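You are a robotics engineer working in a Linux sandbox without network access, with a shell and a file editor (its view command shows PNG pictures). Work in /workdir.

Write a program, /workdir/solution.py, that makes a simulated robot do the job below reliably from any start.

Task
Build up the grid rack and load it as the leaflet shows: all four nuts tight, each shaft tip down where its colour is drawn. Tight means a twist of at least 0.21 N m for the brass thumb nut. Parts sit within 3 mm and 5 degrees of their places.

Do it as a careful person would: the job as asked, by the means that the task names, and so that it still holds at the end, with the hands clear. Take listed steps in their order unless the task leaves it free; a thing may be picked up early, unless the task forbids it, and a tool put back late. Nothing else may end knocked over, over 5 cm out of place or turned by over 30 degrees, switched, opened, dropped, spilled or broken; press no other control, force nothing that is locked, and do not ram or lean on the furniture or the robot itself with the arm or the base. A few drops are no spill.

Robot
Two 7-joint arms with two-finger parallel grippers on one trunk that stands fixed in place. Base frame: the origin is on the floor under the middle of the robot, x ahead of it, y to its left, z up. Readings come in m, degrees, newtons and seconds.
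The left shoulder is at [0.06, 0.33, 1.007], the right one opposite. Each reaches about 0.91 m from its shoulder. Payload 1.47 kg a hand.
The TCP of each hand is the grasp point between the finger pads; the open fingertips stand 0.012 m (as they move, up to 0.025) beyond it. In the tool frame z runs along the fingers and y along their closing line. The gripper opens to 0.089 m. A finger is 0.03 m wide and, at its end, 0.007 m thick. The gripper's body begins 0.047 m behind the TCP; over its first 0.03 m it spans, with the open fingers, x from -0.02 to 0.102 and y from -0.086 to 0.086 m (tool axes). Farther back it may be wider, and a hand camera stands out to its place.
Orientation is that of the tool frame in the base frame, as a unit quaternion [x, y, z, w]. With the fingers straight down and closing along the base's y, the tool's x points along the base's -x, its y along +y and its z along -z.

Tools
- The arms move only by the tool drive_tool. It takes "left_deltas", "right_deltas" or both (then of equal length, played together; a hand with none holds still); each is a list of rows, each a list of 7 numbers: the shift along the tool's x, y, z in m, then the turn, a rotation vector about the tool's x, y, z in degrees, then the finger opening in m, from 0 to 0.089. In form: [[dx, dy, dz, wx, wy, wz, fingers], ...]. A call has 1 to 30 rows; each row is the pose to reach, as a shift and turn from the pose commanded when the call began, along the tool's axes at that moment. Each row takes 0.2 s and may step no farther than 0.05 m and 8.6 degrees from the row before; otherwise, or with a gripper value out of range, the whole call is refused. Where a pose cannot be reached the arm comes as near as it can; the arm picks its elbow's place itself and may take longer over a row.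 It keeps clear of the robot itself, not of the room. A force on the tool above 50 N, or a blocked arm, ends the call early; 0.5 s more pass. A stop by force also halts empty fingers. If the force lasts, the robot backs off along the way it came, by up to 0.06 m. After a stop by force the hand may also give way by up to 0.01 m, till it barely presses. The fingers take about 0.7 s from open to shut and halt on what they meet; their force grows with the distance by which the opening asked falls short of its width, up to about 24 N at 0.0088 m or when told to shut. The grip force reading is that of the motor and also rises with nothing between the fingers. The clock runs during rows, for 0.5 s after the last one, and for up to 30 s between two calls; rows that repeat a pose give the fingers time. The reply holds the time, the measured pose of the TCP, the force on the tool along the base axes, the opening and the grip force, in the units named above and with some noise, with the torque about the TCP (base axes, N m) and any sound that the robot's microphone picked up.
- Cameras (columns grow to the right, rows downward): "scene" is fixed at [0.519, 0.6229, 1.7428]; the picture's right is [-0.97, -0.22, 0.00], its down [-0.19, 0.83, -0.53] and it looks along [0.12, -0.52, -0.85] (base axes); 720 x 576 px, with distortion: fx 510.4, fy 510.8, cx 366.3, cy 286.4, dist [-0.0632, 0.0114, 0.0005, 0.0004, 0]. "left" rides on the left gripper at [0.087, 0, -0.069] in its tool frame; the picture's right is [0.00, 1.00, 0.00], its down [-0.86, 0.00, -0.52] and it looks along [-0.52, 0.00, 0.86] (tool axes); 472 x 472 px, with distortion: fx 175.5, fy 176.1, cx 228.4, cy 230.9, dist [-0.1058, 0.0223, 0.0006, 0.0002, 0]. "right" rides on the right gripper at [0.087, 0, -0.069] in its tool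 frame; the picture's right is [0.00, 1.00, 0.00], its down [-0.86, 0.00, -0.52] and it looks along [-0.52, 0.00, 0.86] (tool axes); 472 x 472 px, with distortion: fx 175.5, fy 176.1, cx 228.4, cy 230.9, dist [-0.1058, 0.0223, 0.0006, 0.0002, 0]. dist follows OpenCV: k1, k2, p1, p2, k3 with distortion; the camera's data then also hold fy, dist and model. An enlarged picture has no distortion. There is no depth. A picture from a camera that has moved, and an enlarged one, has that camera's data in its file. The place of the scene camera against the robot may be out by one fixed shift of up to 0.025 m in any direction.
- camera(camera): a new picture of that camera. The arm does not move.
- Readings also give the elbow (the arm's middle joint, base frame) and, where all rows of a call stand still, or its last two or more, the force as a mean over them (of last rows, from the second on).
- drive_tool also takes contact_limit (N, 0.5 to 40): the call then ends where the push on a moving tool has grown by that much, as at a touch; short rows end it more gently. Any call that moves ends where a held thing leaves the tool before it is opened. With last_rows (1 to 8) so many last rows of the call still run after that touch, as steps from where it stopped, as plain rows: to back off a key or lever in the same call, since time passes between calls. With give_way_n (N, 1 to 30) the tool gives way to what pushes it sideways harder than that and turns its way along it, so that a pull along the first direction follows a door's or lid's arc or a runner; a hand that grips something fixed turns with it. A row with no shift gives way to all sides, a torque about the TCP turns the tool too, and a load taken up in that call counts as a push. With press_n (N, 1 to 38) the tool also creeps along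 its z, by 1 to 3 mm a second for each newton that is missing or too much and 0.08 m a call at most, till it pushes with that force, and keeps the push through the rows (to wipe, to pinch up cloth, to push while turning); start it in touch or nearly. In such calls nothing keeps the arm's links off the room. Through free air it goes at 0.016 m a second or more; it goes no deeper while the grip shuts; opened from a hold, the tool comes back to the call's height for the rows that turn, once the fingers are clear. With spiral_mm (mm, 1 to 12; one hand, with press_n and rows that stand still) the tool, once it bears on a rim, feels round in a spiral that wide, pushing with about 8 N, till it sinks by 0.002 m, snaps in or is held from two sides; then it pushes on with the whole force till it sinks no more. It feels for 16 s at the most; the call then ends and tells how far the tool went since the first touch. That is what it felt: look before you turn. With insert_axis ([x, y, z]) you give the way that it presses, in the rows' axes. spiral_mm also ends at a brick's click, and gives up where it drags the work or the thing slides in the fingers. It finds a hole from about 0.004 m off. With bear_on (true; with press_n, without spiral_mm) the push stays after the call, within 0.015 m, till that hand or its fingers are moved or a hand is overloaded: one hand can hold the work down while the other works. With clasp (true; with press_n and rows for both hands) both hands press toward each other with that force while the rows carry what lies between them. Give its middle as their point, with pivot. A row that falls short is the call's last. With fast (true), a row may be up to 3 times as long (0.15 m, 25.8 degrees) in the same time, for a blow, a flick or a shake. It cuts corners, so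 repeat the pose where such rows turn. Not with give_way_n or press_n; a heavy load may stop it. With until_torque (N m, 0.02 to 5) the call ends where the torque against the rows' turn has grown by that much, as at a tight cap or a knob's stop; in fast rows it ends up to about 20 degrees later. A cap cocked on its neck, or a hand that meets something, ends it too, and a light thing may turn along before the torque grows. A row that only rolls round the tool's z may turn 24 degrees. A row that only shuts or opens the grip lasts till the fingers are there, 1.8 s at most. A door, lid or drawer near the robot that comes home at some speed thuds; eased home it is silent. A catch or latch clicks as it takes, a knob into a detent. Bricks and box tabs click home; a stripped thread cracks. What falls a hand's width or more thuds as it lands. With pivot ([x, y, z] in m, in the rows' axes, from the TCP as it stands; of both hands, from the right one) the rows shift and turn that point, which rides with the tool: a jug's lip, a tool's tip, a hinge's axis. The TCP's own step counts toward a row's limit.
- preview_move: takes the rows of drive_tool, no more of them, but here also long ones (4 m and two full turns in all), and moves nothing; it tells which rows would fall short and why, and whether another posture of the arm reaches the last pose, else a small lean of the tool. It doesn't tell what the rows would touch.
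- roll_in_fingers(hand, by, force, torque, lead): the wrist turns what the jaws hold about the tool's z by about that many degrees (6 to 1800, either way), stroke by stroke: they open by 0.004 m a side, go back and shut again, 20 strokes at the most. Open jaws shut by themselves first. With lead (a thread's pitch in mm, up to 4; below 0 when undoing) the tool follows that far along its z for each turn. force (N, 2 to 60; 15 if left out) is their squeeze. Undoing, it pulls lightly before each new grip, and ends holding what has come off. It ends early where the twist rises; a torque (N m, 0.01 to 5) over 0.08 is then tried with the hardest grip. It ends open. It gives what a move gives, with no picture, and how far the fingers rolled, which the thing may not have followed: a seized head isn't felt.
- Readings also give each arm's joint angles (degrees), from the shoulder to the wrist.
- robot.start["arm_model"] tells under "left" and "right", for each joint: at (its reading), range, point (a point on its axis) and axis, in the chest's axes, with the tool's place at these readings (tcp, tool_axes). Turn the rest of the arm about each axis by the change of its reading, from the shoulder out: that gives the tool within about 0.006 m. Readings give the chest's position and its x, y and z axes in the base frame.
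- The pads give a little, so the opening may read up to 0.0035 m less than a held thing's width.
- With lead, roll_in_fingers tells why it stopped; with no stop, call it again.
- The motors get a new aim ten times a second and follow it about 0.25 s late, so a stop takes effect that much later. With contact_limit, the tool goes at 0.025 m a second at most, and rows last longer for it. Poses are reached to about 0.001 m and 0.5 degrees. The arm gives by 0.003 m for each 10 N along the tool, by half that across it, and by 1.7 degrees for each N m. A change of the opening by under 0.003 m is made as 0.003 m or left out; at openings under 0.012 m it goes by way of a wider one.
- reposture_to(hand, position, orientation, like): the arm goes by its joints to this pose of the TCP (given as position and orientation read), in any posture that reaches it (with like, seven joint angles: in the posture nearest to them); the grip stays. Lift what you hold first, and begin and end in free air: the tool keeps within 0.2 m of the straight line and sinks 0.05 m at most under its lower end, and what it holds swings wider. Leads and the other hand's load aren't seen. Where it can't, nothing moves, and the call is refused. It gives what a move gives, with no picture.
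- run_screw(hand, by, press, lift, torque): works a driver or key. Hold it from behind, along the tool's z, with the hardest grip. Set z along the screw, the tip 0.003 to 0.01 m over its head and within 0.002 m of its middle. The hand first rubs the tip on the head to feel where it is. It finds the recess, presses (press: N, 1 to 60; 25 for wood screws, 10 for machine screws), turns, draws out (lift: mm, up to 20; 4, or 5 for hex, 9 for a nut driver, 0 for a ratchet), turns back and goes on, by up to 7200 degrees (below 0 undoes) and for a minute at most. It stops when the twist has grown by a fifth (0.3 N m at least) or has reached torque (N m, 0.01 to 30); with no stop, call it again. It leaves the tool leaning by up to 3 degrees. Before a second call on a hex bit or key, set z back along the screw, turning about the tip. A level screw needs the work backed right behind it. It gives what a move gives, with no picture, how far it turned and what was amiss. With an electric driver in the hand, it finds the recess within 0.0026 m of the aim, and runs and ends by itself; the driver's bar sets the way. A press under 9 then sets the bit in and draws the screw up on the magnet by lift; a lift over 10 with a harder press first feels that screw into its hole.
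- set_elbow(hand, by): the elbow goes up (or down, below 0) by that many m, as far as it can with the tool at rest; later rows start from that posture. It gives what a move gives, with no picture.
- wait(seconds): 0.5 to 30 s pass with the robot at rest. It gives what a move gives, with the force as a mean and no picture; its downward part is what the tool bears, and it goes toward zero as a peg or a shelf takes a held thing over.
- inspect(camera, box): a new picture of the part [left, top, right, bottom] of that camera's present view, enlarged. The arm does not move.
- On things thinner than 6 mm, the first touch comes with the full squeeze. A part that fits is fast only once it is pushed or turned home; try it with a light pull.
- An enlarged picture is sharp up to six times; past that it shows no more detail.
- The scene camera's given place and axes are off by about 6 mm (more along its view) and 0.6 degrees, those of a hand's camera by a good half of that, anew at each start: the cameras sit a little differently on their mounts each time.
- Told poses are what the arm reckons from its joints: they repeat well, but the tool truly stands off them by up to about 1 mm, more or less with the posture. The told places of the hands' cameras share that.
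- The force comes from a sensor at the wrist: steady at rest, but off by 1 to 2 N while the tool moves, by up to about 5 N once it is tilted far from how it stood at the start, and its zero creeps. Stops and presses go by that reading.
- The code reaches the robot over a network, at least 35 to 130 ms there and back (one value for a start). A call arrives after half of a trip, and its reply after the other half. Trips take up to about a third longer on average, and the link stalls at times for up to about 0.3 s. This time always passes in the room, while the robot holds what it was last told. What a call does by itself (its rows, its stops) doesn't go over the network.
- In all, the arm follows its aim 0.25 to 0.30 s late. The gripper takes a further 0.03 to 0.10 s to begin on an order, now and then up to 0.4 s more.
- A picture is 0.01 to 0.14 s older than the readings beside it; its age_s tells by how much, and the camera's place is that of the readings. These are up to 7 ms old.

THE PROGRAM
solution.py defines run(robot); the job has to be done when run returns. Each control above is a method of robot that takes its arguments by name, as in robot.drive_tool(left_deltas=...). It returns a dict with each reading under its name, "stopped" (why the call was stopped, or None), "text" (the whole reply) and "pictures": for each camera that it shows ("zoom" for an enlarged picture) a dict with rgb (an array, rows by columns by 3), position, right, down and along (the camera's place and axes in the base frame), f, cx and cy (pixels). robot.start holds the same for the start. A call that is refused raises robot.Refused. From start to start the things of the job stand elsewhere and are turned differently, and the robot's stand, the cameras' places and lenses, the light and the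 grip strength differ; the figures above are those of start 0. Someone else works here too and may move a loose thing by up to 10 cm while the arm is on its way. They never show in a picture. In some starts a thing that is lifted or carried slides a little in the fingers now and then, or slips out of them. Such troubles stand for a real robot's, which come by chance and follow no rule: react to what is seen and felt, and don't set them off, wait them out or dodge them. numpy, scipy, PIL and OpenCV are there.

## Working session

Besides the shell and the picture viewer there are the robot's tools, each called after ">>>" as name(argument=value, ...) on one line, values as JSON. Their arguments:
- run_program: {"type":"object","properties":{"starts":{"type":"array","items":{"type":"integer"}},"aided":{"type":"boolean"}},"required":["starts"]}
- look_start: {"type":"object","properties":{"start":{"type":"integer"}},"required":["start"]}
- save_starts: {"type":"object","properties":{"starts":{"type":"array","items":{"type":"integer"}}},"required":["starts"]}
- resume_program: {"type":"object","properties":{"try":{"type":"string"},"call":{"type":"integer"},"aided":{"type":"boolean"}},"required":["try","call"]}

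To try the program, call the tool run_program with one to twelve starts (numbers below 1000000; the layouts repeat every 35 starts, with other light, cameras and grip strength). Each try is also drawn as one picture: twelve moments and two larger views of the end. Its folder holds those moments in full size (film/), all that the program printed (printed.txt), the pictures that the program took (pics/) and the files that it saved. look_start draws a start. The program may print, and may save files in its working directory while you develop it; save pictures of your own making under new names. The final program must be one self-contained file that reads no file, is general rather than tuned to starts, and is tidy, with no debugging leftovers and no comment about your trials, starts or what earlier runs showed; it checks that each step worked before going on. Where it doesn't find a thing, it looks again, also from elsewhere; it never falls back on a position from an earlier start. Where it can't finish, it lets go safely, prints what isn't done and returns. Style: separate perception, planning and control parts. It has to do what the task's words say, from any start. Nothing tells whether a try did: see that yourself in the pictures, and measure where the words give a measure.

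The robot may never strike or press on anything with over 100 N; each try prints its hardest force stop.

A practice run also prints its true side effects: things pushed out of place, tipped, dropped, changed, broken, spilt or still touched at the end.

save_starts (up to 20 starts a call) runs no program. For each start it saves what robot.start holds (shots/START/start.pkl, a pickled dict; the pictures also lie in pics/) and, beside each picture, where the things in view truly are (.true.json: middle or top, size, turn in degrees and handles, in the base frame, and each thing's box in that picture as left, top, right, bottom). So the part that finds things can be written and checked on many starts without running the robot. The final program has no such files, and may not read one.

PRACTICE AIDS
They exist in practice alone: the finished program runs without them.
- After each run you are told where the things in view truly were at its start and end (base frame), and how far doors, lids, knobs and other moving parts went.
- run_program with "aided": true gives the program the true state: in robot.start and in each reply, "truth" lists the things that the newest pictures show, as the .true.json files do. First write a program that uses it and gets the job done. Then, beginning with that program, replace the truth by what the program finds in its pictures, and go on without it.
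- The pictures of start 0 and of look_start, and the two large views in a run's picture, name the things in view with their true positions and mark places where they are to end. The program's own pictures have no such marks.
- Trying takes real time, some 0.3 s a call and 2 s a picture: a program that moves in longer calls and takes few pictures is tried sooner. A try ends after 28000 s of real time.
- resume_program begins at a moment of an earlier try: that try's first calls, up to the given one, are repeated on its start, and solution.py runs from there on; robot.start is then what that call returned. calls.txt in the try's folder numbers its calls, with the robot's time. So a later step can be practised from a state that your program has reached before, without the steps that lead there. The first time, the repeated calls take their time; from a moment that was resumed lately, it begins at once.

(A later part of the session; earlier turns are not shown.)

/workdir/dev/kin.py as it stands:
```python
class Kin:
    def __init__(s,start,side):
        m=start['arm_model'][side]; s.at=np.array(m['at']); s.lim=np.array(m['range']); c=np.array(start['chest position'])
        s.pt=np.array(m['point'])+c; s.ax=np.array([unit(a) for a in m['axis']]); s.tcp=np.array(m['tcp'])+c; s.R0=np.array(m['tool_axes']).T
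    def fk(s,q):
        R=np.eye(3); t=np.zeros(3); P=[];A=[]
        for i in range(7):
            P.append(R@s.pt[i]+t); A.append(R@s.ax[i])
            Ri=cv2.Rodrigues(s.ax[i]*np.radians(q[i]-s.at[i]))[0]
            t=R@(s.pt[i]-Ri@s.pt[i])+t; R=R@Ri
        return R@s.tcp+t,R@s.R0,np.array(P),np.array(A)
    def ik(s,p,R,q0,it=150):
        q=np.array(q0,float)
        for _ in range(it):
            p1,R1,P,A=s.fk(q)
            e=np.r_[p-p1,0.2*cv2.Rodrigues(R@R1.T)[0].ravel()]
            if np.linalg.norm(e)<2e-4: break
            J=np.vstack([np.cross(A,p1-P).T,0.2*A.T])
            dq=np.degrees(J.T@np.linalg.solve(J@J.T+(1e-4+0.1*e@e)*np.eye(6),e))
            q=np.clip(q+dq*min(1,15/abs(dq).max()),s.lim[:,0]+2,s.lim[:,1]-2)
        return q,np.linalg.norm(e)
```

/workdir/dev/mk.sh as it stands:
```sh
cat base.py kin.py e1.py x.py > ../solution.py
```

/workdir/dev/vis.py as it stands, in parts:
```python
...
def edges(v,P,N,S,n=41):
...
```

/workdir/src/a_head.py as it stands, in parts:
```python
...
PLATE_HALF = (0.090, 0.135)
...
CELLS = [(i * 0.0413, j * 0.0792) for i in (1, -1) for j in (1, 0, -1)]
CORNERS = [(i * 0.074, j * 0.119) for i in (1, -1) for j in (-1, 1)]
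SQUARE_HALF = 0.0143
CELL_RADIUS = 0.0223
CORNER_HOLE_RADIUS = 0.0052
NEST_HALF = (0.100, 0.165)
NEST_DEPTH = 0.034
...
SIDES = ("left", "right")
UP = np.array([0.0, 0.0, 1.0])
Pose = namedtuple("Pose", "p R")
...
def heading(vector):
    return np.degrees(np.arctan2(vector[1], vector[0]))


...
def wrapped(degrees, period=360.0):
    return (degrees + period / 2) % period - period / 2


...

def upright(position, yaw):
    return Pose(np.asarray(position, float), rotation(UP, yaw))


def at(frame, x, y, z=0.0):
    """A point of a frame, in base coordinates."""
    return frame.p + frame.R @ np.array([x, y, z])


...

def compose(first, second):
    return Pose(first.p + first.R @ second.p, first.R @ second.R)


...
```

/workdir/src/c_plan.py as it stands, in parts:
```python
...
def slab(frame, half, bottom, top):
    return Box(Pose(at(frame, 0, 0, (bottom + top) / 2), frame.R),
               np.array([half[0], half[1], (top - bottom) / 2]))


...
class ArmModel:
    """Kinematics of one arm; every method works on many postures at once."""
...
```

View /workdir/pics/a.png

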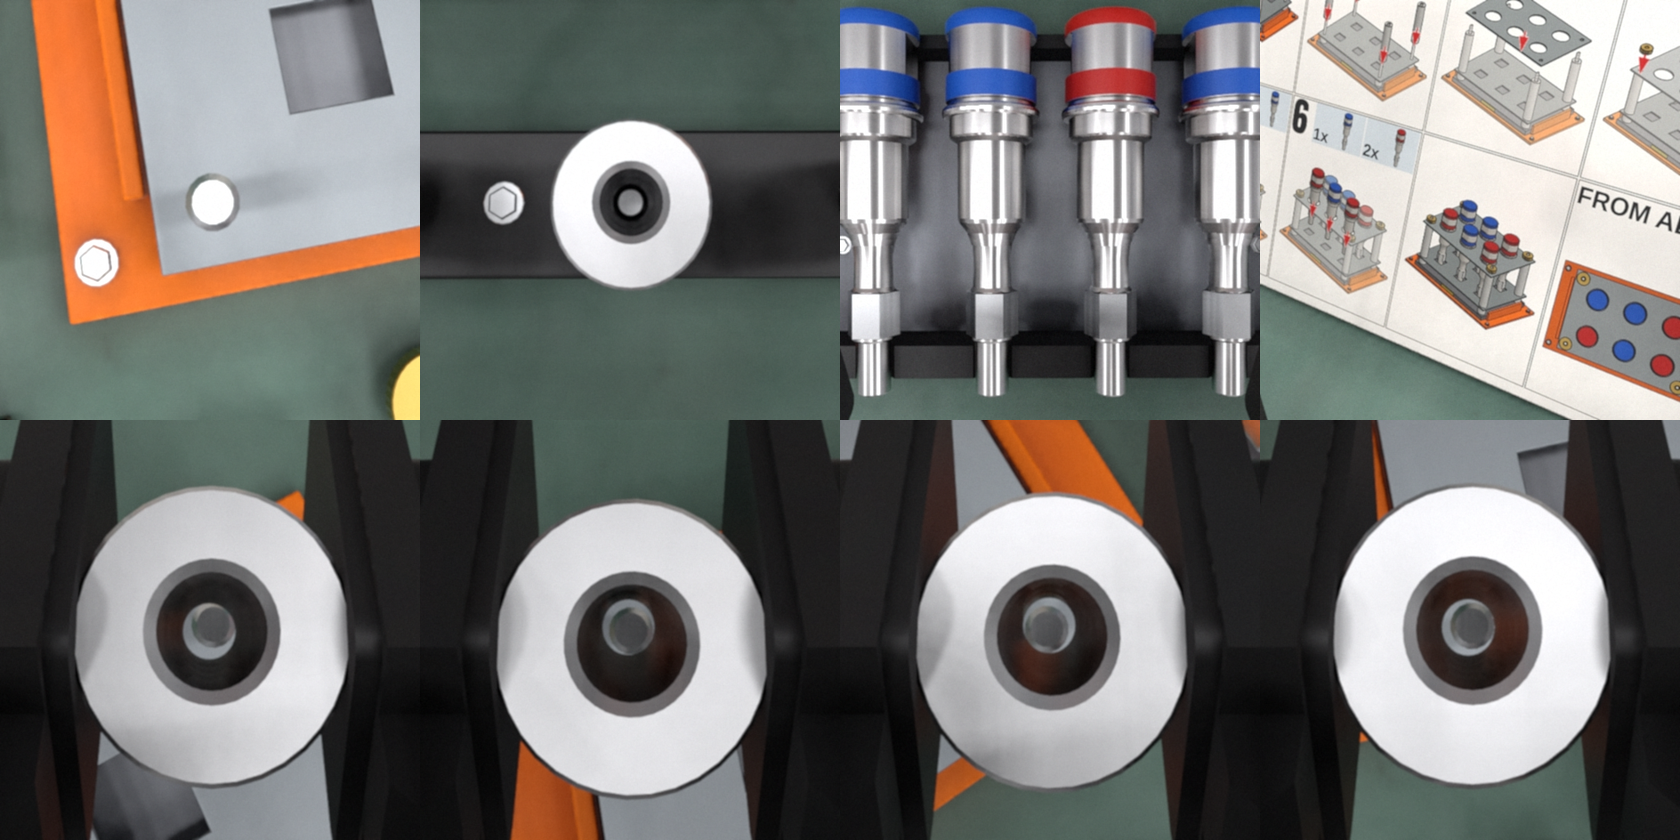

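```bash
cd /workdir; python3 - <<'E'
s=open('src/a_head.py').read()
s=s.replace('''def compose(first, second):''','''def nudged(pose, change):
    """A pose after a shift and a rotation vector (radians) in its own axes."""
    return Pose(pose.p + pose.R @ change[:3], pose.R @ cv2.Rodrigues(np.array(change[3:6], float))[0])


def compose(first, second):''')
open('src/a_head.py','w').write(s)
E
cat > src/b_see.py <<'E'
# ---------------------------------------------------------------------------
# Perception
# ---------------------------------------------------------------------------
HUES = {"red": (355, 16, 0.5), "blue": (222, 20, 0.45), "orange": (23, 10, 0.55), "brass": (48, 13, 0.33)}


def colour_mask(rgb, name):
    hue, spread, saturation = HUES[name]
    hsv = cv2.cvtColor(np.nan_to_num(rgb).astype(np.float32) / 255, cv2.COLOR_RGB2HSV)
    return (np.abs(wrapped(hsv[..., 0] - hue)) < spread) & (hsv[..., 1] > saturation) & (hsv[..., 2] > 0.13)


class View:
    """A picture with its camera's corrected place, and the spheres that block its sight."""

    def __init__(self, picture, mount, blockers):
        self.rgb = picture["rgb"].astype(np.float32)
        axes = np.array([picture["right"], picture["down"], picture["along"]], float).T
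        self.told = Pose(np.array(picture["position"], float), Rotation.from_matrix(axes).as_matrix())
        self.focal = np.array([picture["f"], picture.get("fy", picture["f"])], float)
        self.centre = np.array([picture["cx"], picture["cy"]], float)
        self.lens = np.array(picture.get("dist", np.zeros(5)), float)
        self.size = np.array(self.rgb.shape[1::-1])
        self.blockers = blockers
        self.pose = nudged(self.told, mount)

    def project(self, points):
        local = (points - self.pose.p) @ self.pose.R
        depth = np.maximum(local[..., 2], 1e-3)
        x, y = local[..., 0] / depth, local[..., 1] / depth
        k1, k2, p1, p2, k3 = self.lens
        r2 = np.minimum(x * x + y * y, 6.0)
        radial = 1 + r2 * (k1 + r2 * (k2 + r2 * k3))
        return np.stack([x * radial + 2 * p1 * x * y + p2 * (r2 + 2 * x * x),
                         y * radial + 2 * p2 * x * y + p1 * (r2 + 2 * y * y)], -1) * self.focal + self.centre

    def rays(self, pixels):
        flat = cv2.undistortPoints(((pixels - self.centre) / self.focal)[:, None], np.eye(3), self.lens)[:, 0]
        return np.column_stack([flat, np.ones(len(flat))]) @ self.pose.R.T

    def scale(self, points):
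        """Pixels to the metre at these points."""
        return self.focal[0] / np.maximum((points - self.pose.p) @ self.pose.R[:, 2], 1e-3)

    def shows(self, points):
        pixels = self.project(points)
        inside = ((pixels > 2) & (pixels < self.size - 3)).all(-1)
        sight, centres = points - self.pose.p, self.blockers[:, :3] - self.pose.p
        share = np.clip(sight @ centres.T / (sight ** 2).sum(1, keepdims=True), 0, 1)
        miss = np.linalg.norm(share[:, :, None] * sight[:, None] - centres, axis=2)
        return inside & (miss > self.blockers[:, 3]).all(1)

    def sample(self, pixels):
        pixels = pixels.astype(np.float32)
        return cv2.remap(self.rgb, pixels[..., 0], pixels[..., 1], cv2.INTER_LINEAR, borderValue=(np.nan,) * 3)

    def colours(self, points):
        return self.sample(self.project(points)[None])

    def share_of(self, colour, points):
        """Which part of the points that the view shows has this colour."""
        shown = self.shows(points)
        return colour_mask(self.colours(points), colour)[0][shown].sum() / max(1, shown.sum())

    def from_above(self, centre, half, step):
        """The level plane round centre, redrawn with x down the rows, and each cell's point."""
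        x, y = (np.arange(-round(h / step), round(h / step) + 1) * step for h in half)
        points = centre + np.stack(np.meshgrid(x, y, [0.0], indexing="ij"), -1)[:, :, 0]
        return self.sample(self.project(points)), points


# An outline is an array of rows: a point of an edge, and the direction across that edge.
def ring(radius, centre=(0.0, 0.0), z=0.0, count=36):
    turn = np.arange(count) * 2 * np.pi / count
    across = np.column_stack([np.cos(turn), np.sin(turn), np.zeros(count)])
    return np.hstack([across * radius + [*centre, z], across])


def rectangle(half, centre=(0.0, 0.0), count=6):
    rows = []
    for sign, share in itertools.product((-1, 1), np.linspace(-0.8, 0.8, count)):
        rows.append([centre[0] + sign * half[0], centre[1] + share * half[1], 0, sign, 0, 0])
        rows.append([centre[0] + share * half[0], centre[1] + sign * half[1], 0, 0, sign, 0])
    return np.array(rows)


RACK_OUTLINE = np.vstack([rectangle(PLATE_HALF, count=20)] + [rectangle([SQUARE_HALF] * 2, cell) for cell in CELLS])
PLATE_OUTLINE = np.vstack([rectangle(PLATE_HALF, count=24)] + [ring(CELL_RADIUS, cell) for cell in CELLS]
                          + [ring(CORNER_HOLE_RADIUS, corner, count=16) for corner in CORNERS])
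NEST_POINTS = rectangle(np.array(NEST_HALF) - 0.004, count=12)[:, :3] - UP * NEST_DEPTH


def placed(pose, points):
    return pose.p + points[:, :3] @ pose.R.T


def edge_field(image):
    """Each cell's edge direction with its angle doubled; strong edges have length one."""
    dx, dy = (np.nan_to_num(cv2.Sobel(image, cv2.CV_32F, *order)) / 8 for order in ((0, 1), (1, 0)))
    xx, yy, xy = (cv2.GaussianBlur(part.sum(2), (0, 0), 0.7) for part in (dx * dx, dy * dy, dx * dy))
    return np.dstack([xx - yy, 2 * xy]) / (xx + yy + 40)[..., None]


def matches(view, outline, centre, half, step, rises=(0.0,), yaws=(0.0,), least=0.3):
    """Upright poses near centre at which the view shows the outline, as (score, pose), best first."""
    reach = int(np.linalg.norm(outline[:, :2], axis=1).max() / step) + 2
    templates = []
    for yaw in yaws:
        cells = np.round(placed(upright([0, 0, 0], yaw), outline)[:, :2] / step).astype(int) + reach
        doubled = 2 * (np.arctan2(outline[:, 4], outline[:, 3]) + np.radians(yaw))
        template = np.zeros((2 * reach + 1, 2 * reach + 1, 2), np.float32)
        np.add.at(template, tuple(cells.T), np.column_stack([np.cos(doubled), np.sin(doubled)]) / len(outline))
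        templates.append(template)
    found = []
    for rise in rises:
        image, points = view.from_above(centre + UP * rise, np.array(half) + reach * step, step)
        field = edge_field(image)
        scores = np.array([cv2.matchTemplate(field, template, cv2.TM_CCORR) for template in templates])
        best = scores.max(0)
        peaks = (best > least) & (best == cv2.dilate(best, np.ones((reach, reach), np.uint8)))
        found += [(best[i, j], upright(points[i + reach, j + reach], yaws[scores[:, i, j].argmax()]))
                  for i, j in zip(*np.nonzero(peaks))]
    return sorted(found, key=lambda match: -match[0])


Edges = namedtuple("Edges", "view points pixels normals sought")


def find_edges(view, outline, pose, reach):
    """The strongest edge within reach across each point of the outline that the view shows."""
    outline = outline[view.shows(placed(pose, outline))]
    if not len(outline):
        return Edges(view, outline[:, :3], np.zeros((0, 2)), np.zeros((0, 2)), 0)
    points = placed(pose, outline)
    pixels = view.project(points)
    lengthwise = outline[:, 6:9] if outline.shape[1] > 6 else np.cross(UP, outline[:, 3:6])
    tangents = view.project(points + lengthwise @ pose.R.T * 1e-4) - pixels
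    normals = tangents[:, ::-1] * [1, -1] / (np.linalg.norm(tangents, axis=1, keepdims=True) + 1e-9)
    span = max(3.0, reach * np.median(view.scale(points)))
    offsets = np.linspace(-span, span, 2 * int(span * 1.5) + 1)
    profiles = view.sample(pixels[:, None] + normals[:, None] * offsets[:, None])
    slopes = cv2.GaussianBlur(profiles[:, 2:] - profiles[:, :-2], (7, 1), 1.2) / (offsets[2] - offsets[0])
    strength = np.nan_to_num(np.linalg.norm(slopes, axis=2))
    peak = (np.sqrt(strength) * (1 - 0.4 * (offsets[1:-1] / span) ** 2)).argmax(1)
    top = strength[np.arange(len(peak)), peak]
    weight = np.maximum(0, strength - 0.6 * top[:, None]) * (np.abs(np.arange(len(offsets) - 2) - peak[:, None]) < 5)
    shift = weight @ offsets[1:-1] / (weight.sum(1) + 1e-9)
    good = (top > 3.0) & (peak > 0) & (peak < len(offsets) - 3)
    return Edges(view, outline[good, :3], (pixels + normals * shift[:, None])[good], normals[good], len(outline))


def edge_misses(edges, pose):
    """How far, in metres, the outline at this pose lies from the edges."""
    points = placed(pose, edges.points)
    return ((edges.view.project(points) - edges.pixels) * edges.normals).sum(1) / edges.view.scale(points)


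def agreement(found, pose):
    """Which part of the points sought lies on an edge."""
    hits = sum((np.abs(edge_misses(edges, pose)) < 0.0003 + 0.7 / edges.view.scale(pose.p)).sum() for edges in found)
    return hits / max(20, sum(edges.sought for edges in found))


def fit(views, outline, guess, freedom, reach):
    """The pose at which the outline best lies on the views' edges, and how well it does.

    freedom holds how far each of the six coordinates may be off the guess (metres and
    degrees in the thing's own axes). The outline may be a function of view and pose."""
    freedom = np.array([*freedom[:3], *np.radians(freedom[3:])])
    free = np.eye(6)[freedom > 0] * freedom
    change = np.zeros(len(free))
    for span in np.geomspace(reach, 0.0008, 5):
        pose = nudged(guess, change @ free)
        found = [find_edges(view, outline(view, pose) if callable(outline) else outline, pose, span) for view in views]

        def misses(trial):
            moved = nudged(guess, trial @ free)
            return np.concatenate([edge_misses(edges, moved) * 4 / span for edges in found] + [0.3 * trial])

        change = least_squares(misses, change, loss="cauchy", xtol=1e-4, ftol=1e-4).x
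    pose = nudged(guess, change @ free)
    return pose, agreement(found, pose)


def find_rack(view, centre, half, rise, yaws):
    """The rack's frame: the plate with square holes that has the orange base round it."""
    for _, pose in matches(view, RACK_OUTLINE, centre, half, 0.003, np.arange(-rise, rise + 0.001, 0.02), yaws)[:12]:
        if view.share_of("orange", placed(pose, NEST_POINTS)) > 0.2:
            pose, quality = fit([view], RACK_OUTLINE, pose, (0.02, 0.02, 0.04, 0, 0, 5), 0.006)
            if quality > 0.5:
                return pose
    return None


def calibrate(views, rack):
    """One camera's mounting error and the rack's frame from views all round the rack."""
    change = np.zeros(10)
    spread = np.array([0.004] * 3 + [0.008] * 3 + [0.05] * 3 + [0.1])

    def apply(trial):
        for view in views:
            view.pose = nudged(view.told, trial[:6] * spread[:6])
        return nudged(rack, np.insert(trial[6:] * spread[6:], 3, [0, 0]))

    for span in (0.012, 0.008, 0.005, 0.003, 0.002, 0.0015):
        pose = apply(change)
        found = [find_edges(view, RACK_OUTLINE, pose, span) for view in views]

        def misses(trial):
            moved = apply(trial)
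            return np.concatenate([edge_misses(edges, moved) * 4 / span for edges in found] + [0.5 * trial])

        change = least_squares(misses, change, loss="cauchy", xtol=1e-5, ftol=1e-5).x
    pose = apply(change)
    return change[:6] * spread[:6], pose, agreement(found, pose)


E
cat > dev/tk.py <<'E'
import pickle,time,json,os,glob
from PIL import Image
exec(''.join(open(f).read() for f in sorted(glob.glob('/workdir/src/[a-c]_*.py'))))
np.set_printoptions(precision=4, suppress=True, linewidth=160)
st=pickle.load(open('/workdir/shots/0/start.pkl','rb'))
A={s:ArmModel(st,s) for s in SIDES}
table=[slab(upright([1,0,0.74],0),(2,2),-0.1,0)]
NOB=np.zeros((0,4))
def shot_truth(n):
    seen={}
    for f in glob.glob(f'/workdir/shots/{n}/pics/*true*'):
        T=json.load(open(f)); T=T if isinstance(T,list) else T['things']
        for t in T: seen[(t['name'],tuple(t['centre']))]=t
    return list(seen.values())
def true_rack(n):
    p=[t for t in shot_truth(n%35) if 'plate' in t['name']][0]['centre']; return upright([p[0]-.01,p[1]-.33,.78],0)
E
cd dev; cat > t1.py <<'E'
from tk import *
for n in range(20):
    v=View(pickle.load(open(f'../shots/{n}/start.pkl','rb'))['pictures']['scene'],np.zeros(6),NOB); t=time.process_time()
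    r=find_rack(v,np.array([.72,0,.78]),(.25,.45),.12,np.arange(-44,45,4.))
    print(n,None if r is None else ((r.p-true_rack(n).p),round(heading(r.R[:,0]),1)),round(time.process_time()-t,1))
E
python3 t1.py
```

```text
0 (array([ 0.0177, -0.0178,  0.0262]), np.float64(0.1)) 2.9
1 (array([0.0155, 0.0123, 0.0225]), np.float64(0.1)) 2.1
2 (array([-0.0027, -0.0041,  0.0259]), np.float64(-0.6)) 2.1
3 (array([-0.0029,  0.0051, -0.0074]), np.float64(0.3)) 2.7
4 (array([-0.0029,  0.007 ,  0.0188]), np.float64(-0.2)) 3.0
5 (array([-0.0015,  0.0161,  0.0282]), np.float64(0.2)) 3.1
6 (array([0.0006, 0.0064, 0.0188]), np.float64(0.0)) 2.5
7 (array([-0.0113, -0.0183,  0.0284]), np.float64(-0.4)) 3.6
8 (array([0.0006, 0.0061, 0.0146]), np.float64(0.6)) 3.9
9 (array([-0.0007, -0.012 ,  0.0116]), np.float64(0.0)) 4.0
10 (array([-0.0008, -0.0022,  0.0255]), np.float64(0.7)) 3.9
11 (array([0.0078, 0.0125, 0.009 ]), np.float64(0.5)) 2.6
12 (array([-0.0123, -0.0108,  0.0163]), np.float64(-0.4)) 3.0
13 (array([0.0096, 0.0051, 0.0241]), np.float64(-0.1)) 2.3
14 (array([ 0.0003, -0.001 ,  0.0079]), np.float64(-0.5)) 2.3
15 (array([ 0.0025, -0.0104,  0.0272]), np.float64(-0.1)) 3.2
16 (array([0.0073, 0.0026, 0.0235]), np.float64(0.0)) 4.0
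17 (array([-0.0113, -0.0268,  0.0127]), np.float64(-0.3)) 3.0
18 (array([0.0113, 0.0079, 0.0201]), np.float64(-0.5)) 2.1
19 (array([-0.0026, -0.0032,  0.0227]), np.float64(-0.5)) 2.1
```

```bash
cd /workdir; ls; ls src dev runs | head -100; cat src/mk.sh; cat src/a_head.py
```

```text
__pycache__
dev
mont.py
pics
runs
shots
solution.py
src
start0
t2.py
truth.txt
dev:
base.py
dbg.py
e1.py
fit1.py
fit2.py
geo.py
iktest.py
kin.py
m.py
mk.sh
ov.py
t1.py
t2.py
t3.py
tk.py
vis.py
x.py
x0.npy
x1.py
x2.py
x3.py
x4.py
x5.py
x6.py

runs:
002_start0
003_start0
004_start0
005_start0
006_start0
007_start2
007_start3
007_start35
008_start2
009_start2
010_start2
011_start2
012_start2
013_start2
014_start2
015_start2
016_start2
017_start2
018_start2
019_start2

src:
a_head.py
b_see.py
c_plan.py
d_control.py
mk.sh
cd /workdir/src
if [ -n "$1" ]; then cat [a-f]_*.py ../dev/dbg.py ../dev/$1 > ../solution.py; else cat [a-f]_*.py > ../solution.py; fi
python3 -m py_compile ../solution.py
"""Builds the grid rack and loads it as the leaflet shows.

The file has four parts: perception (pictures to places), planning (places to
tool poses and arm postures), control (poses to robot calls) and the job.
Lengths are in metres, angles in degrees, forces in newtons.
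"""
import itertools
from collections import namedtuple

import cv2
import numpy as np
from scipy.optimize import least_squares
from scipy.spatial.transform import Rotation

# ---------------------------------------------------------------------------
# Sizes of the parts. The rack's frame has its origin in the middle of the
# lower plate's top face, x toward the back row and y to the left.
# ---------------------------------------------------------------------------
PLATE_HALF = (0.090, 0.135)
PLATE_THICKNESS = 0.003
CELLS = [(i * 0.0413, j * 0.0792) for i in (1, -1) for j in (1, 0, -1)]
CORNERS = [(i * 0.074, j * 0.119) for i in (1, -1) for j in (-1, 1)]
SQUARE_HALF = 0.0143
CELL_RADIUS = 0.0223
CORNER_HOLE_RADIUS = 0.0052
NEST_HALF = (0.100, 0.165)
NEST_DEPTH = 0.034
TABLE_DEPTH = 0.040
STUD_RADIUS = 0.004
STUD_HEIGHT = 0.126
SPACER_RADIUS = 0.0113
SPACER_BORE_RADIUS = 0.0055
SPACER_LENGTH = 0.106
DECK_HEIGHT = SPACER_LENGTH + PLATE_THICKNESS
NUT_RADIUS = 0.014
NUT_HEIGHT = 0.015
THREAD_PITCH = 0.00125
SHAFT_LENGTH = 0.180
HEAD_RADIUS = 0.022
HEAD_LENGTH = 0.044
BODY_RADIUS = 0.016

# The hand, in the tool frame.
FINGER_HALF_WIDTH = 0.015
FULL_OPENING = 0.089
CAMERA_IN_TOOL = np.array([0.087, 0.0, -0.069])

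SIDES = ("left", "right")
UP = np.array([0.0, 0.0, 1.0])

Pose = namedtuple("Pose", "p R")


class Failure(Exception):
    """A step could not be done."""


def unit(vector):
    vector = np.asarray(vector, float)
    return vector / np.linalg.norm(vector)


def rotation(axis, degrees):
    return Rotation.from_rotvec(unit(axis) * np.radians(degrees)).as_matrix()


def heading(vector):
    return np.degrees(np.arctan2(vector[1], vector[0]))


def level(yaw):
    """The level unit vector with this heading."""
    return np.array([np.cos(np.radians(yaw)), np.sin(np.radians(yaw)), 0.0])


def wrapped(degrees, period=360.0):
    return (degrees + period / 2) % period - period / 2


def angle_between(first, second):
    return np.degrees(Rotation.from_matrix(first.T @ second).magnitude())


def upright(position, yaw):
    return Pose(np.asarray(position, float), rotation(UP, yaw))


def at(frame, x, y, z=0.0):
    """A point of a frame, in base coordinates."""
    return frame.p + frame.R @ np.array([x, y, z])


def shifted(pose, shift):
    return Pose(pose.p + shift, pose.R)


def turned(pose, centre, axis, degrees):
    turn = rotation(axis, degrees)
    return Pose(centre + turn @ (pose.p - centre), turn @ pose.R)


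def nudged(pose, change):
    """A pose after a shift and a rotation vector (radians) in its own axes."""
    return Pose(pose.p + pose.R @ change[:3], pose.R @ cv2.Rodrigues(np.array(change[3:6], float))[0])


def compose(first, second):
    return Pose(first.p + first.R @ second.p, first.R @ second.R)


def inverse(pose):
    return Pose(-pose.R.T @ pose.p, pose.R.T)


def between(start, end, step, angle):
    """Poses that lead from start to end in even steps, without the start."""
    turn = Rotation.from_matrix(start.R.T @ end.R).as_rotvec()
    count = max(np.linalg.norm(end.p - start.p) / step, np.degrees(np.linalg.norm(turn)) / angle)
    count = max(1, int(np.ceil(count)))
    return [Pose(start.p + (end.p - start.p) * k / count,
                 start.R @ Rotation.from_rotvec(turn * k / count).as_matrix())
            for k in range(1, count + 1)]


def along(poses, step, angle):
    """The way through the poses in even steps, without the first pose."""
    return [pose for a, b in zip(poses, poses[1:]) for pose in between(a, b, step, angle)]
```

```bash
cd /workdir; cat src/b_see.py
```

```text
# ---------------------------------------------------------------------------
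# Perception
# ---------------------------------------------------------------------------
HUES = {"red": (355, 16, 0.5), "blue": (222, 20, 0.45), "orange": (23, 10, 0.55), "brass": (48, 13, 0.33)}


def colour_mask(rgb, name):
    hue, spread, saturation = HUES[name]
    hsv = cv2.cvtColor(np.nan_to_num(rgb).astype(np.float32) / 255, cv2.COLOR_RGB2HSV)
    return (np.abs(wrapped(hsv[..., 0] - hue)) < spread) & (hsv[..., 1] > saturation) & (hsv[..., 2] > 0.13)


class View:
    """A picture with its camera's corrected place, and the spheres that block its sight."""

    def __init__(self, picture, mount, blockers):
        self.rgb = picture["rgb"].astype(np.float32)
        axes = np.array([picture["right"], picture["down"], picture["along"]], float).T
        self.told = Pose(np.array(picture["position"], float), Rotation.from_matrix(axes).as_matrix())
        self.focal = np.array([picture["f"], picture.get("fy", picture["f"])], float)
        self.centre = np.array([picture["cx"], picture["cy"]], float)
        self.lens = np.array(picture.get("dist", np.zeros(5)), float)
        self.size = np.array(self.rgb.shape[1::-1])
        self.blockers = blockers
        self.pose = nudged(self.told, mount)

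    def project(self, points):
        local = (points - self.pose.p) @ self.pose.R
        depth = np.maximum(local[..., 2], 1e-3)
        x, y = local[..., 0] / depth, local[..., 1] / depth
        k1, k2, p1, p2, k3 = self.lens
        r2 = np.minimum(x * x + y * y, 6.0)
        radial = 1 + r2 * (k1 + r2 * (k2 + r2 * k3))
        return np.stack([x * radial + 2 * p1 * x * y + p2 * (r2 + 2 * x * x),
                         y * radial + 2 * p2 * x * y + p1 * (r2 + 2 * y * y)], -1) * self.focal + self.centre

    def rays(self, pixels):
        flat = cv2.undistortPoints(((pixels - self.centre) / self.focal)[:, None], np.eye(3), self.lens)[:, 0]
        return np.column_stack([flat, np.ones(len(flat))]) @ self.pose.R.T

    def scale(self, points):
        """Pixels to the metre at these points."""
        return self.focal[0] / np.maximum((points - self.pose.p) @ self.pose.R[:, 2], 1e-3)

    def shows(self, points):
        pixels = self.project(points)
        inside = ((pixels > 2) & (pixels < self.size - 3)).all(-1)
        sight, centres = points - self.pose.p, self.blockers[:, :3] - self.pose.p
        share = np.clip(sight @ centres.T / (sight ** 2).sum(1, keepdims=True), 0, 1)
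        miss = np.linalg.norm(share[:, :, None] * sight[:, None] - centres, axis=2)
        return inside & (miss > self.blockers[:, 3]).all(1)

    def sample(self, pixels):
        pixels = pixels.astype(np.float32)
        return cv2.remap(self.rgb, pixels[..., 0], pixels[..., 1], cv2.INTER_LINEAR, borderValue=(np.nan,) * 3)

    def colours(self, points):
        return self.sample(self.project(points)[None])

    def share_of(self, colour, points):
        """Which part of the points that the view shows has this colour."""
        shown = self.shows(points)
        return colour_mask(self.colours(points), colour)[0][shown].sum() / max(1, shown.sum())

    def from_above(self, centre, half, step):
        """The level plane round centre, redrawn with x down the rows, and each cell's point."""
        x, y = (np.arange(-round(h / step), round(h / step) + 1) * step for h in half)
        points = centre + np.stack(np.meshgrid(x, y, [0.0], indexing="ij"), -1)[:, :, 0]
        return self.sample(self.project(points)), points


# An outline is an array of rows: a point of an edge, and the direction across that edge.
def ring(radius, centre=(0.0, 0.0), z=0.0, count=36):
    turn = np.arange(count) * 2 * np.pi / count
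    across = np.column_stack([np.cos(turn), np.sin(turn), np.zeros(count)])
    return np.hstack([across * radius + [*centre, z], across])


def rectangle(half, centre=(0.0, 0.0), count=6):
    rows = []
    for sign, share in itertools.product((-1, 1), np.linspace(-0.8, 0.8, count)):
        rows.append([centre[0] + sign * half[0], centre[1] + share * half[1], 0, sign, 0, 0])
        rows.append([centre[0] + share * half[0], centre[1] + sign * half[1], 0, 0, sign, 0])
    return np.array(rows)


RACK_OUTLINE = np.vstack([rectangle(PLATE_HALF, count=20)] + [rectangle([SQUARE_HALF] * 2, cell) for cell in CELLS])
PLATE_OUTLINE = np.vstack([rectangle(PLATE_HALF, count=24)] + [ring(CELL_RADIUS, cell) for cell in CELLS]
                          + [ring(CORNER_HOLE_RADIUS, corner, count=16) for corner in CORNERS])
NEST_POINTS = rectangle(np.array(NEST_HALF) - 0.004, count=12)[:, :3] - UP * NEST_DEPTH


def placed(pose, points):
    return pose.p + points[:, :3] @ pose.R.T


def edge_field(image):
    """Each cell's edge direction with its angle doubled; strong edges have length one."""
    dx, dy = (np.nan_to_num(cv2.Sobel(image, cv2.CV_32F, *order)) / 8 for order in ((0, 1), (1, 0)))
    xx, yy, xy = (cv2.GaussianBlur(part.sum(2), (0, 0), 0.7) for part in (dx * dx, dy * dy, dx * dy))
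    return np.dstack([xx - yy, 2 * xy]) / (xx + yy + 40)[..., None]


def matches(view, outline, centre, half, step, rises=(0.0,), yaws=(0.0,), least=0.3):
    """Upright poses near centre at which the view shows the outline, as (score, pose), best first."""
    reach = int(np.linalg.norm(outline[:, :2], axis=1).max() / step) + 2
    templates = []
    for yaw in yaws:
        cells = np.round(placed(upright([0, 0, 0], yaw), outline)[:, :2] / step).astype(int) + reach
        doubled = 2 * (np.arctan2(outline[:, 4], outline[:, 3]) + np.radians(yaw))
        template = np.zeros((2 * reach + 1, 2 * reach + 1, 2), np.float32)
        np.add.at(template, tuple(cells.T), np.column_stack([np.cos(doubled), np.sin(doubled)]) / len(outline))
        templates.append(template)
    found = []
    for rise in rises:
        image, points = view.from_above(centre + UP * rise, np.array(half) + reach * step, step)
        field = edge_field(image)
        scores = np.array([cv2.matchTemplate(field, template, cv2.TM_CCORR) for template in templates])
        best = scores.max(0)
        peaks = (best > least) & (best == cv2.dilate(best, np.ones((reach, reach), np.uint8)))
        found += [(best[i, j], upright(points[i + reach, j + reach], yaws[scores[:, i, j].argmax()]))
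                  for i, j in zip(*np.nonzero(peaks))]
    return sorted(found, key=lambda match: -match[0])


Edges = namedtuple("Edges", "view points pixels normals sought")


def find_edges(view, outline, pose, reach):
    """The strongest edge within reach across each point of the outline that the view shows."""
    outline = outline[view.shows(placed(pose, outline))]
    if not len(outline):
        return Edges(view, outline[:, :3], np.zeros((0, 2)), np.zeros((0, 2)), 0)
    points = placed(pose, outline)
    pixels = view.project(points)
    lengthwise = outline[:, 6:9] if outline.shape[1] > 6 else np.cross(UP, outline[:, 3:6])
    tangents = view.project(points + lengthwise @ pose.R.T * 1e-4) - pixels
    normals = tangents[:, ::-1] * [1, -1] / (np.linalg.norm(tangents, axis=1, keepdims=True) + 1e-9)
    span = max(3.0, reach * np.median(view.scale(points)))
    offsets = np.linspace(-span, span, 2 * int(span * 1.5) + 1)
    profiles = view.sample(pixels[:, None] + normals[:, None] * offsets[:, None])
    slopes = cv2.GaussianBlur(profiles[:, 2:] - profiles[:, :-2], (7, 1), 1.2) / (offsets[2] - offsets[0])
    strength = np.nan_to_num(np.linalg.norm(slopes, axis=2))
    peak = (np.sqrt(strength) * (1 - 0.4 * (offsets[1:-1] / span) ** 2)).argmax(1)
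    top = strength[np.arange(len(peak)), peak]
    weight = np.maximum(0, strength - 0.6 * top[:, None]) * (np.abs(np.arange(len(offsets) - 2) - peak[:, None]) < 5)
    shift = weight @ offsets[1:-1] / (weight.sum(1) + 1e-9)
    good = (top > 3.0) & (peak > 0) & (peak < len(offsets) - 3)
    return Edges(view, outline[good, :3], (pixels + normals * shift[:, None])[good], normals[good], len(outline))


def edge_misses(edges, pose):
    """How far, in metres, the outline at this pose lies from the edges."""
    points = placed(pose, edges.points)
    return ((edges.view.project(points) - edges.pixels) * edges.normals).sum(1) / edges.view.scale(points)


def agreement(found, pose):
    """Which part of the points sought lies on an edge."""
    hits = sum((np.abs(edge_misses(edges, pose)) < 0.0003 + 0.7 / edges.view.scale(pose.p)).sum() for edges in found)
    return hits / max(20, sum(edges.sought for edges in found))


def fit(views, outline, guess, freedom, reach):
    """The pose at which the outline best lies on the views' edges, and how well it does.

    freedom holds how far each of the six coordinates may be off the guess (metres and
    degrees in the thing's own axes). The outline may be a function of view and pose."""
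    freedom = np.array([*freedom[:3], *np.radians(freedom[3:])])
    free = np.eye(6)[freedom > 0] * freedom
    change = np.zeros(len(free))
    for span in np.geomspace(reach, 0.0008, 5):
        pose = nudged(guess, change @ free)
        found = [find_edges(view, outline(view, pose) if callable(outline) else outline, pose, span) for view in views]

        def misses(trial):
            moved = nudged(guess, trial @ free)
            return np.concatenate([edge_misses(edges, moved) * 4 / span for edges in found] + [0.3 * trial])

        change = least_squares(misses, change, loss="cauchy", xtol=1e-4, ftol=1e-4).x
    pose = nudged(guess, change @ free)
    return pose, agreement(found, pose)


def find_rack(view, centre, half, rise, yaws):
    """The rack's frame: the plate with square holes that has the orange base round it."""
    for _, pose in matches(view, RACK_OUTLINE, centre, half, 0.003, np.arange(-rise, rise + 0.001, 0.02), yaws)[:12]:
        if view.share_of("orange", placed(pose, NEST_POINTS)) > 0.2:
            pose, quality = fit([view], RACK_OUTLINE, pose, (0.02, 0.02, 0.04, 0, 0, 5), 0.006)
            if quality > 0.5:
                return pose
    return None


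def calibrate(views, rack):
    """One camera's mounting error and the rack's frame from views all round the rack."""
    change = np.zeros(10)
    spread = np.array([0.004] * 3 + [0.008] * 3 + [0.05] * 3 + [0.1])

    def apply(trial):
        for view in views:
            view.pose = nudged(view.told, trial[:6] * spread[:6])
        return nudged(rack, np.insert(trial[6:] * spread[6:], 3, [0, 0]))

    for span in (0.012, 0.008, 0.005, 0.003, 0.002, 0.0015):
        pose = apply(change)
        found = [find_edges(view, RACK_OUTLINE, pose, span) for view in views]

        def misses(trial):
            moved = apply(trial)
            return np.concatenate([edge_misses(edges, moved) * 4 / span for edges in found] + [0.5 * trial])

        change = least_squares(misses, change, loss="cauchy", xtol=1e-5, ftol=1e-5).x
    pose = apply(change)
    return change[:6] * spread[:6], pose, agreement(found, pose)
```

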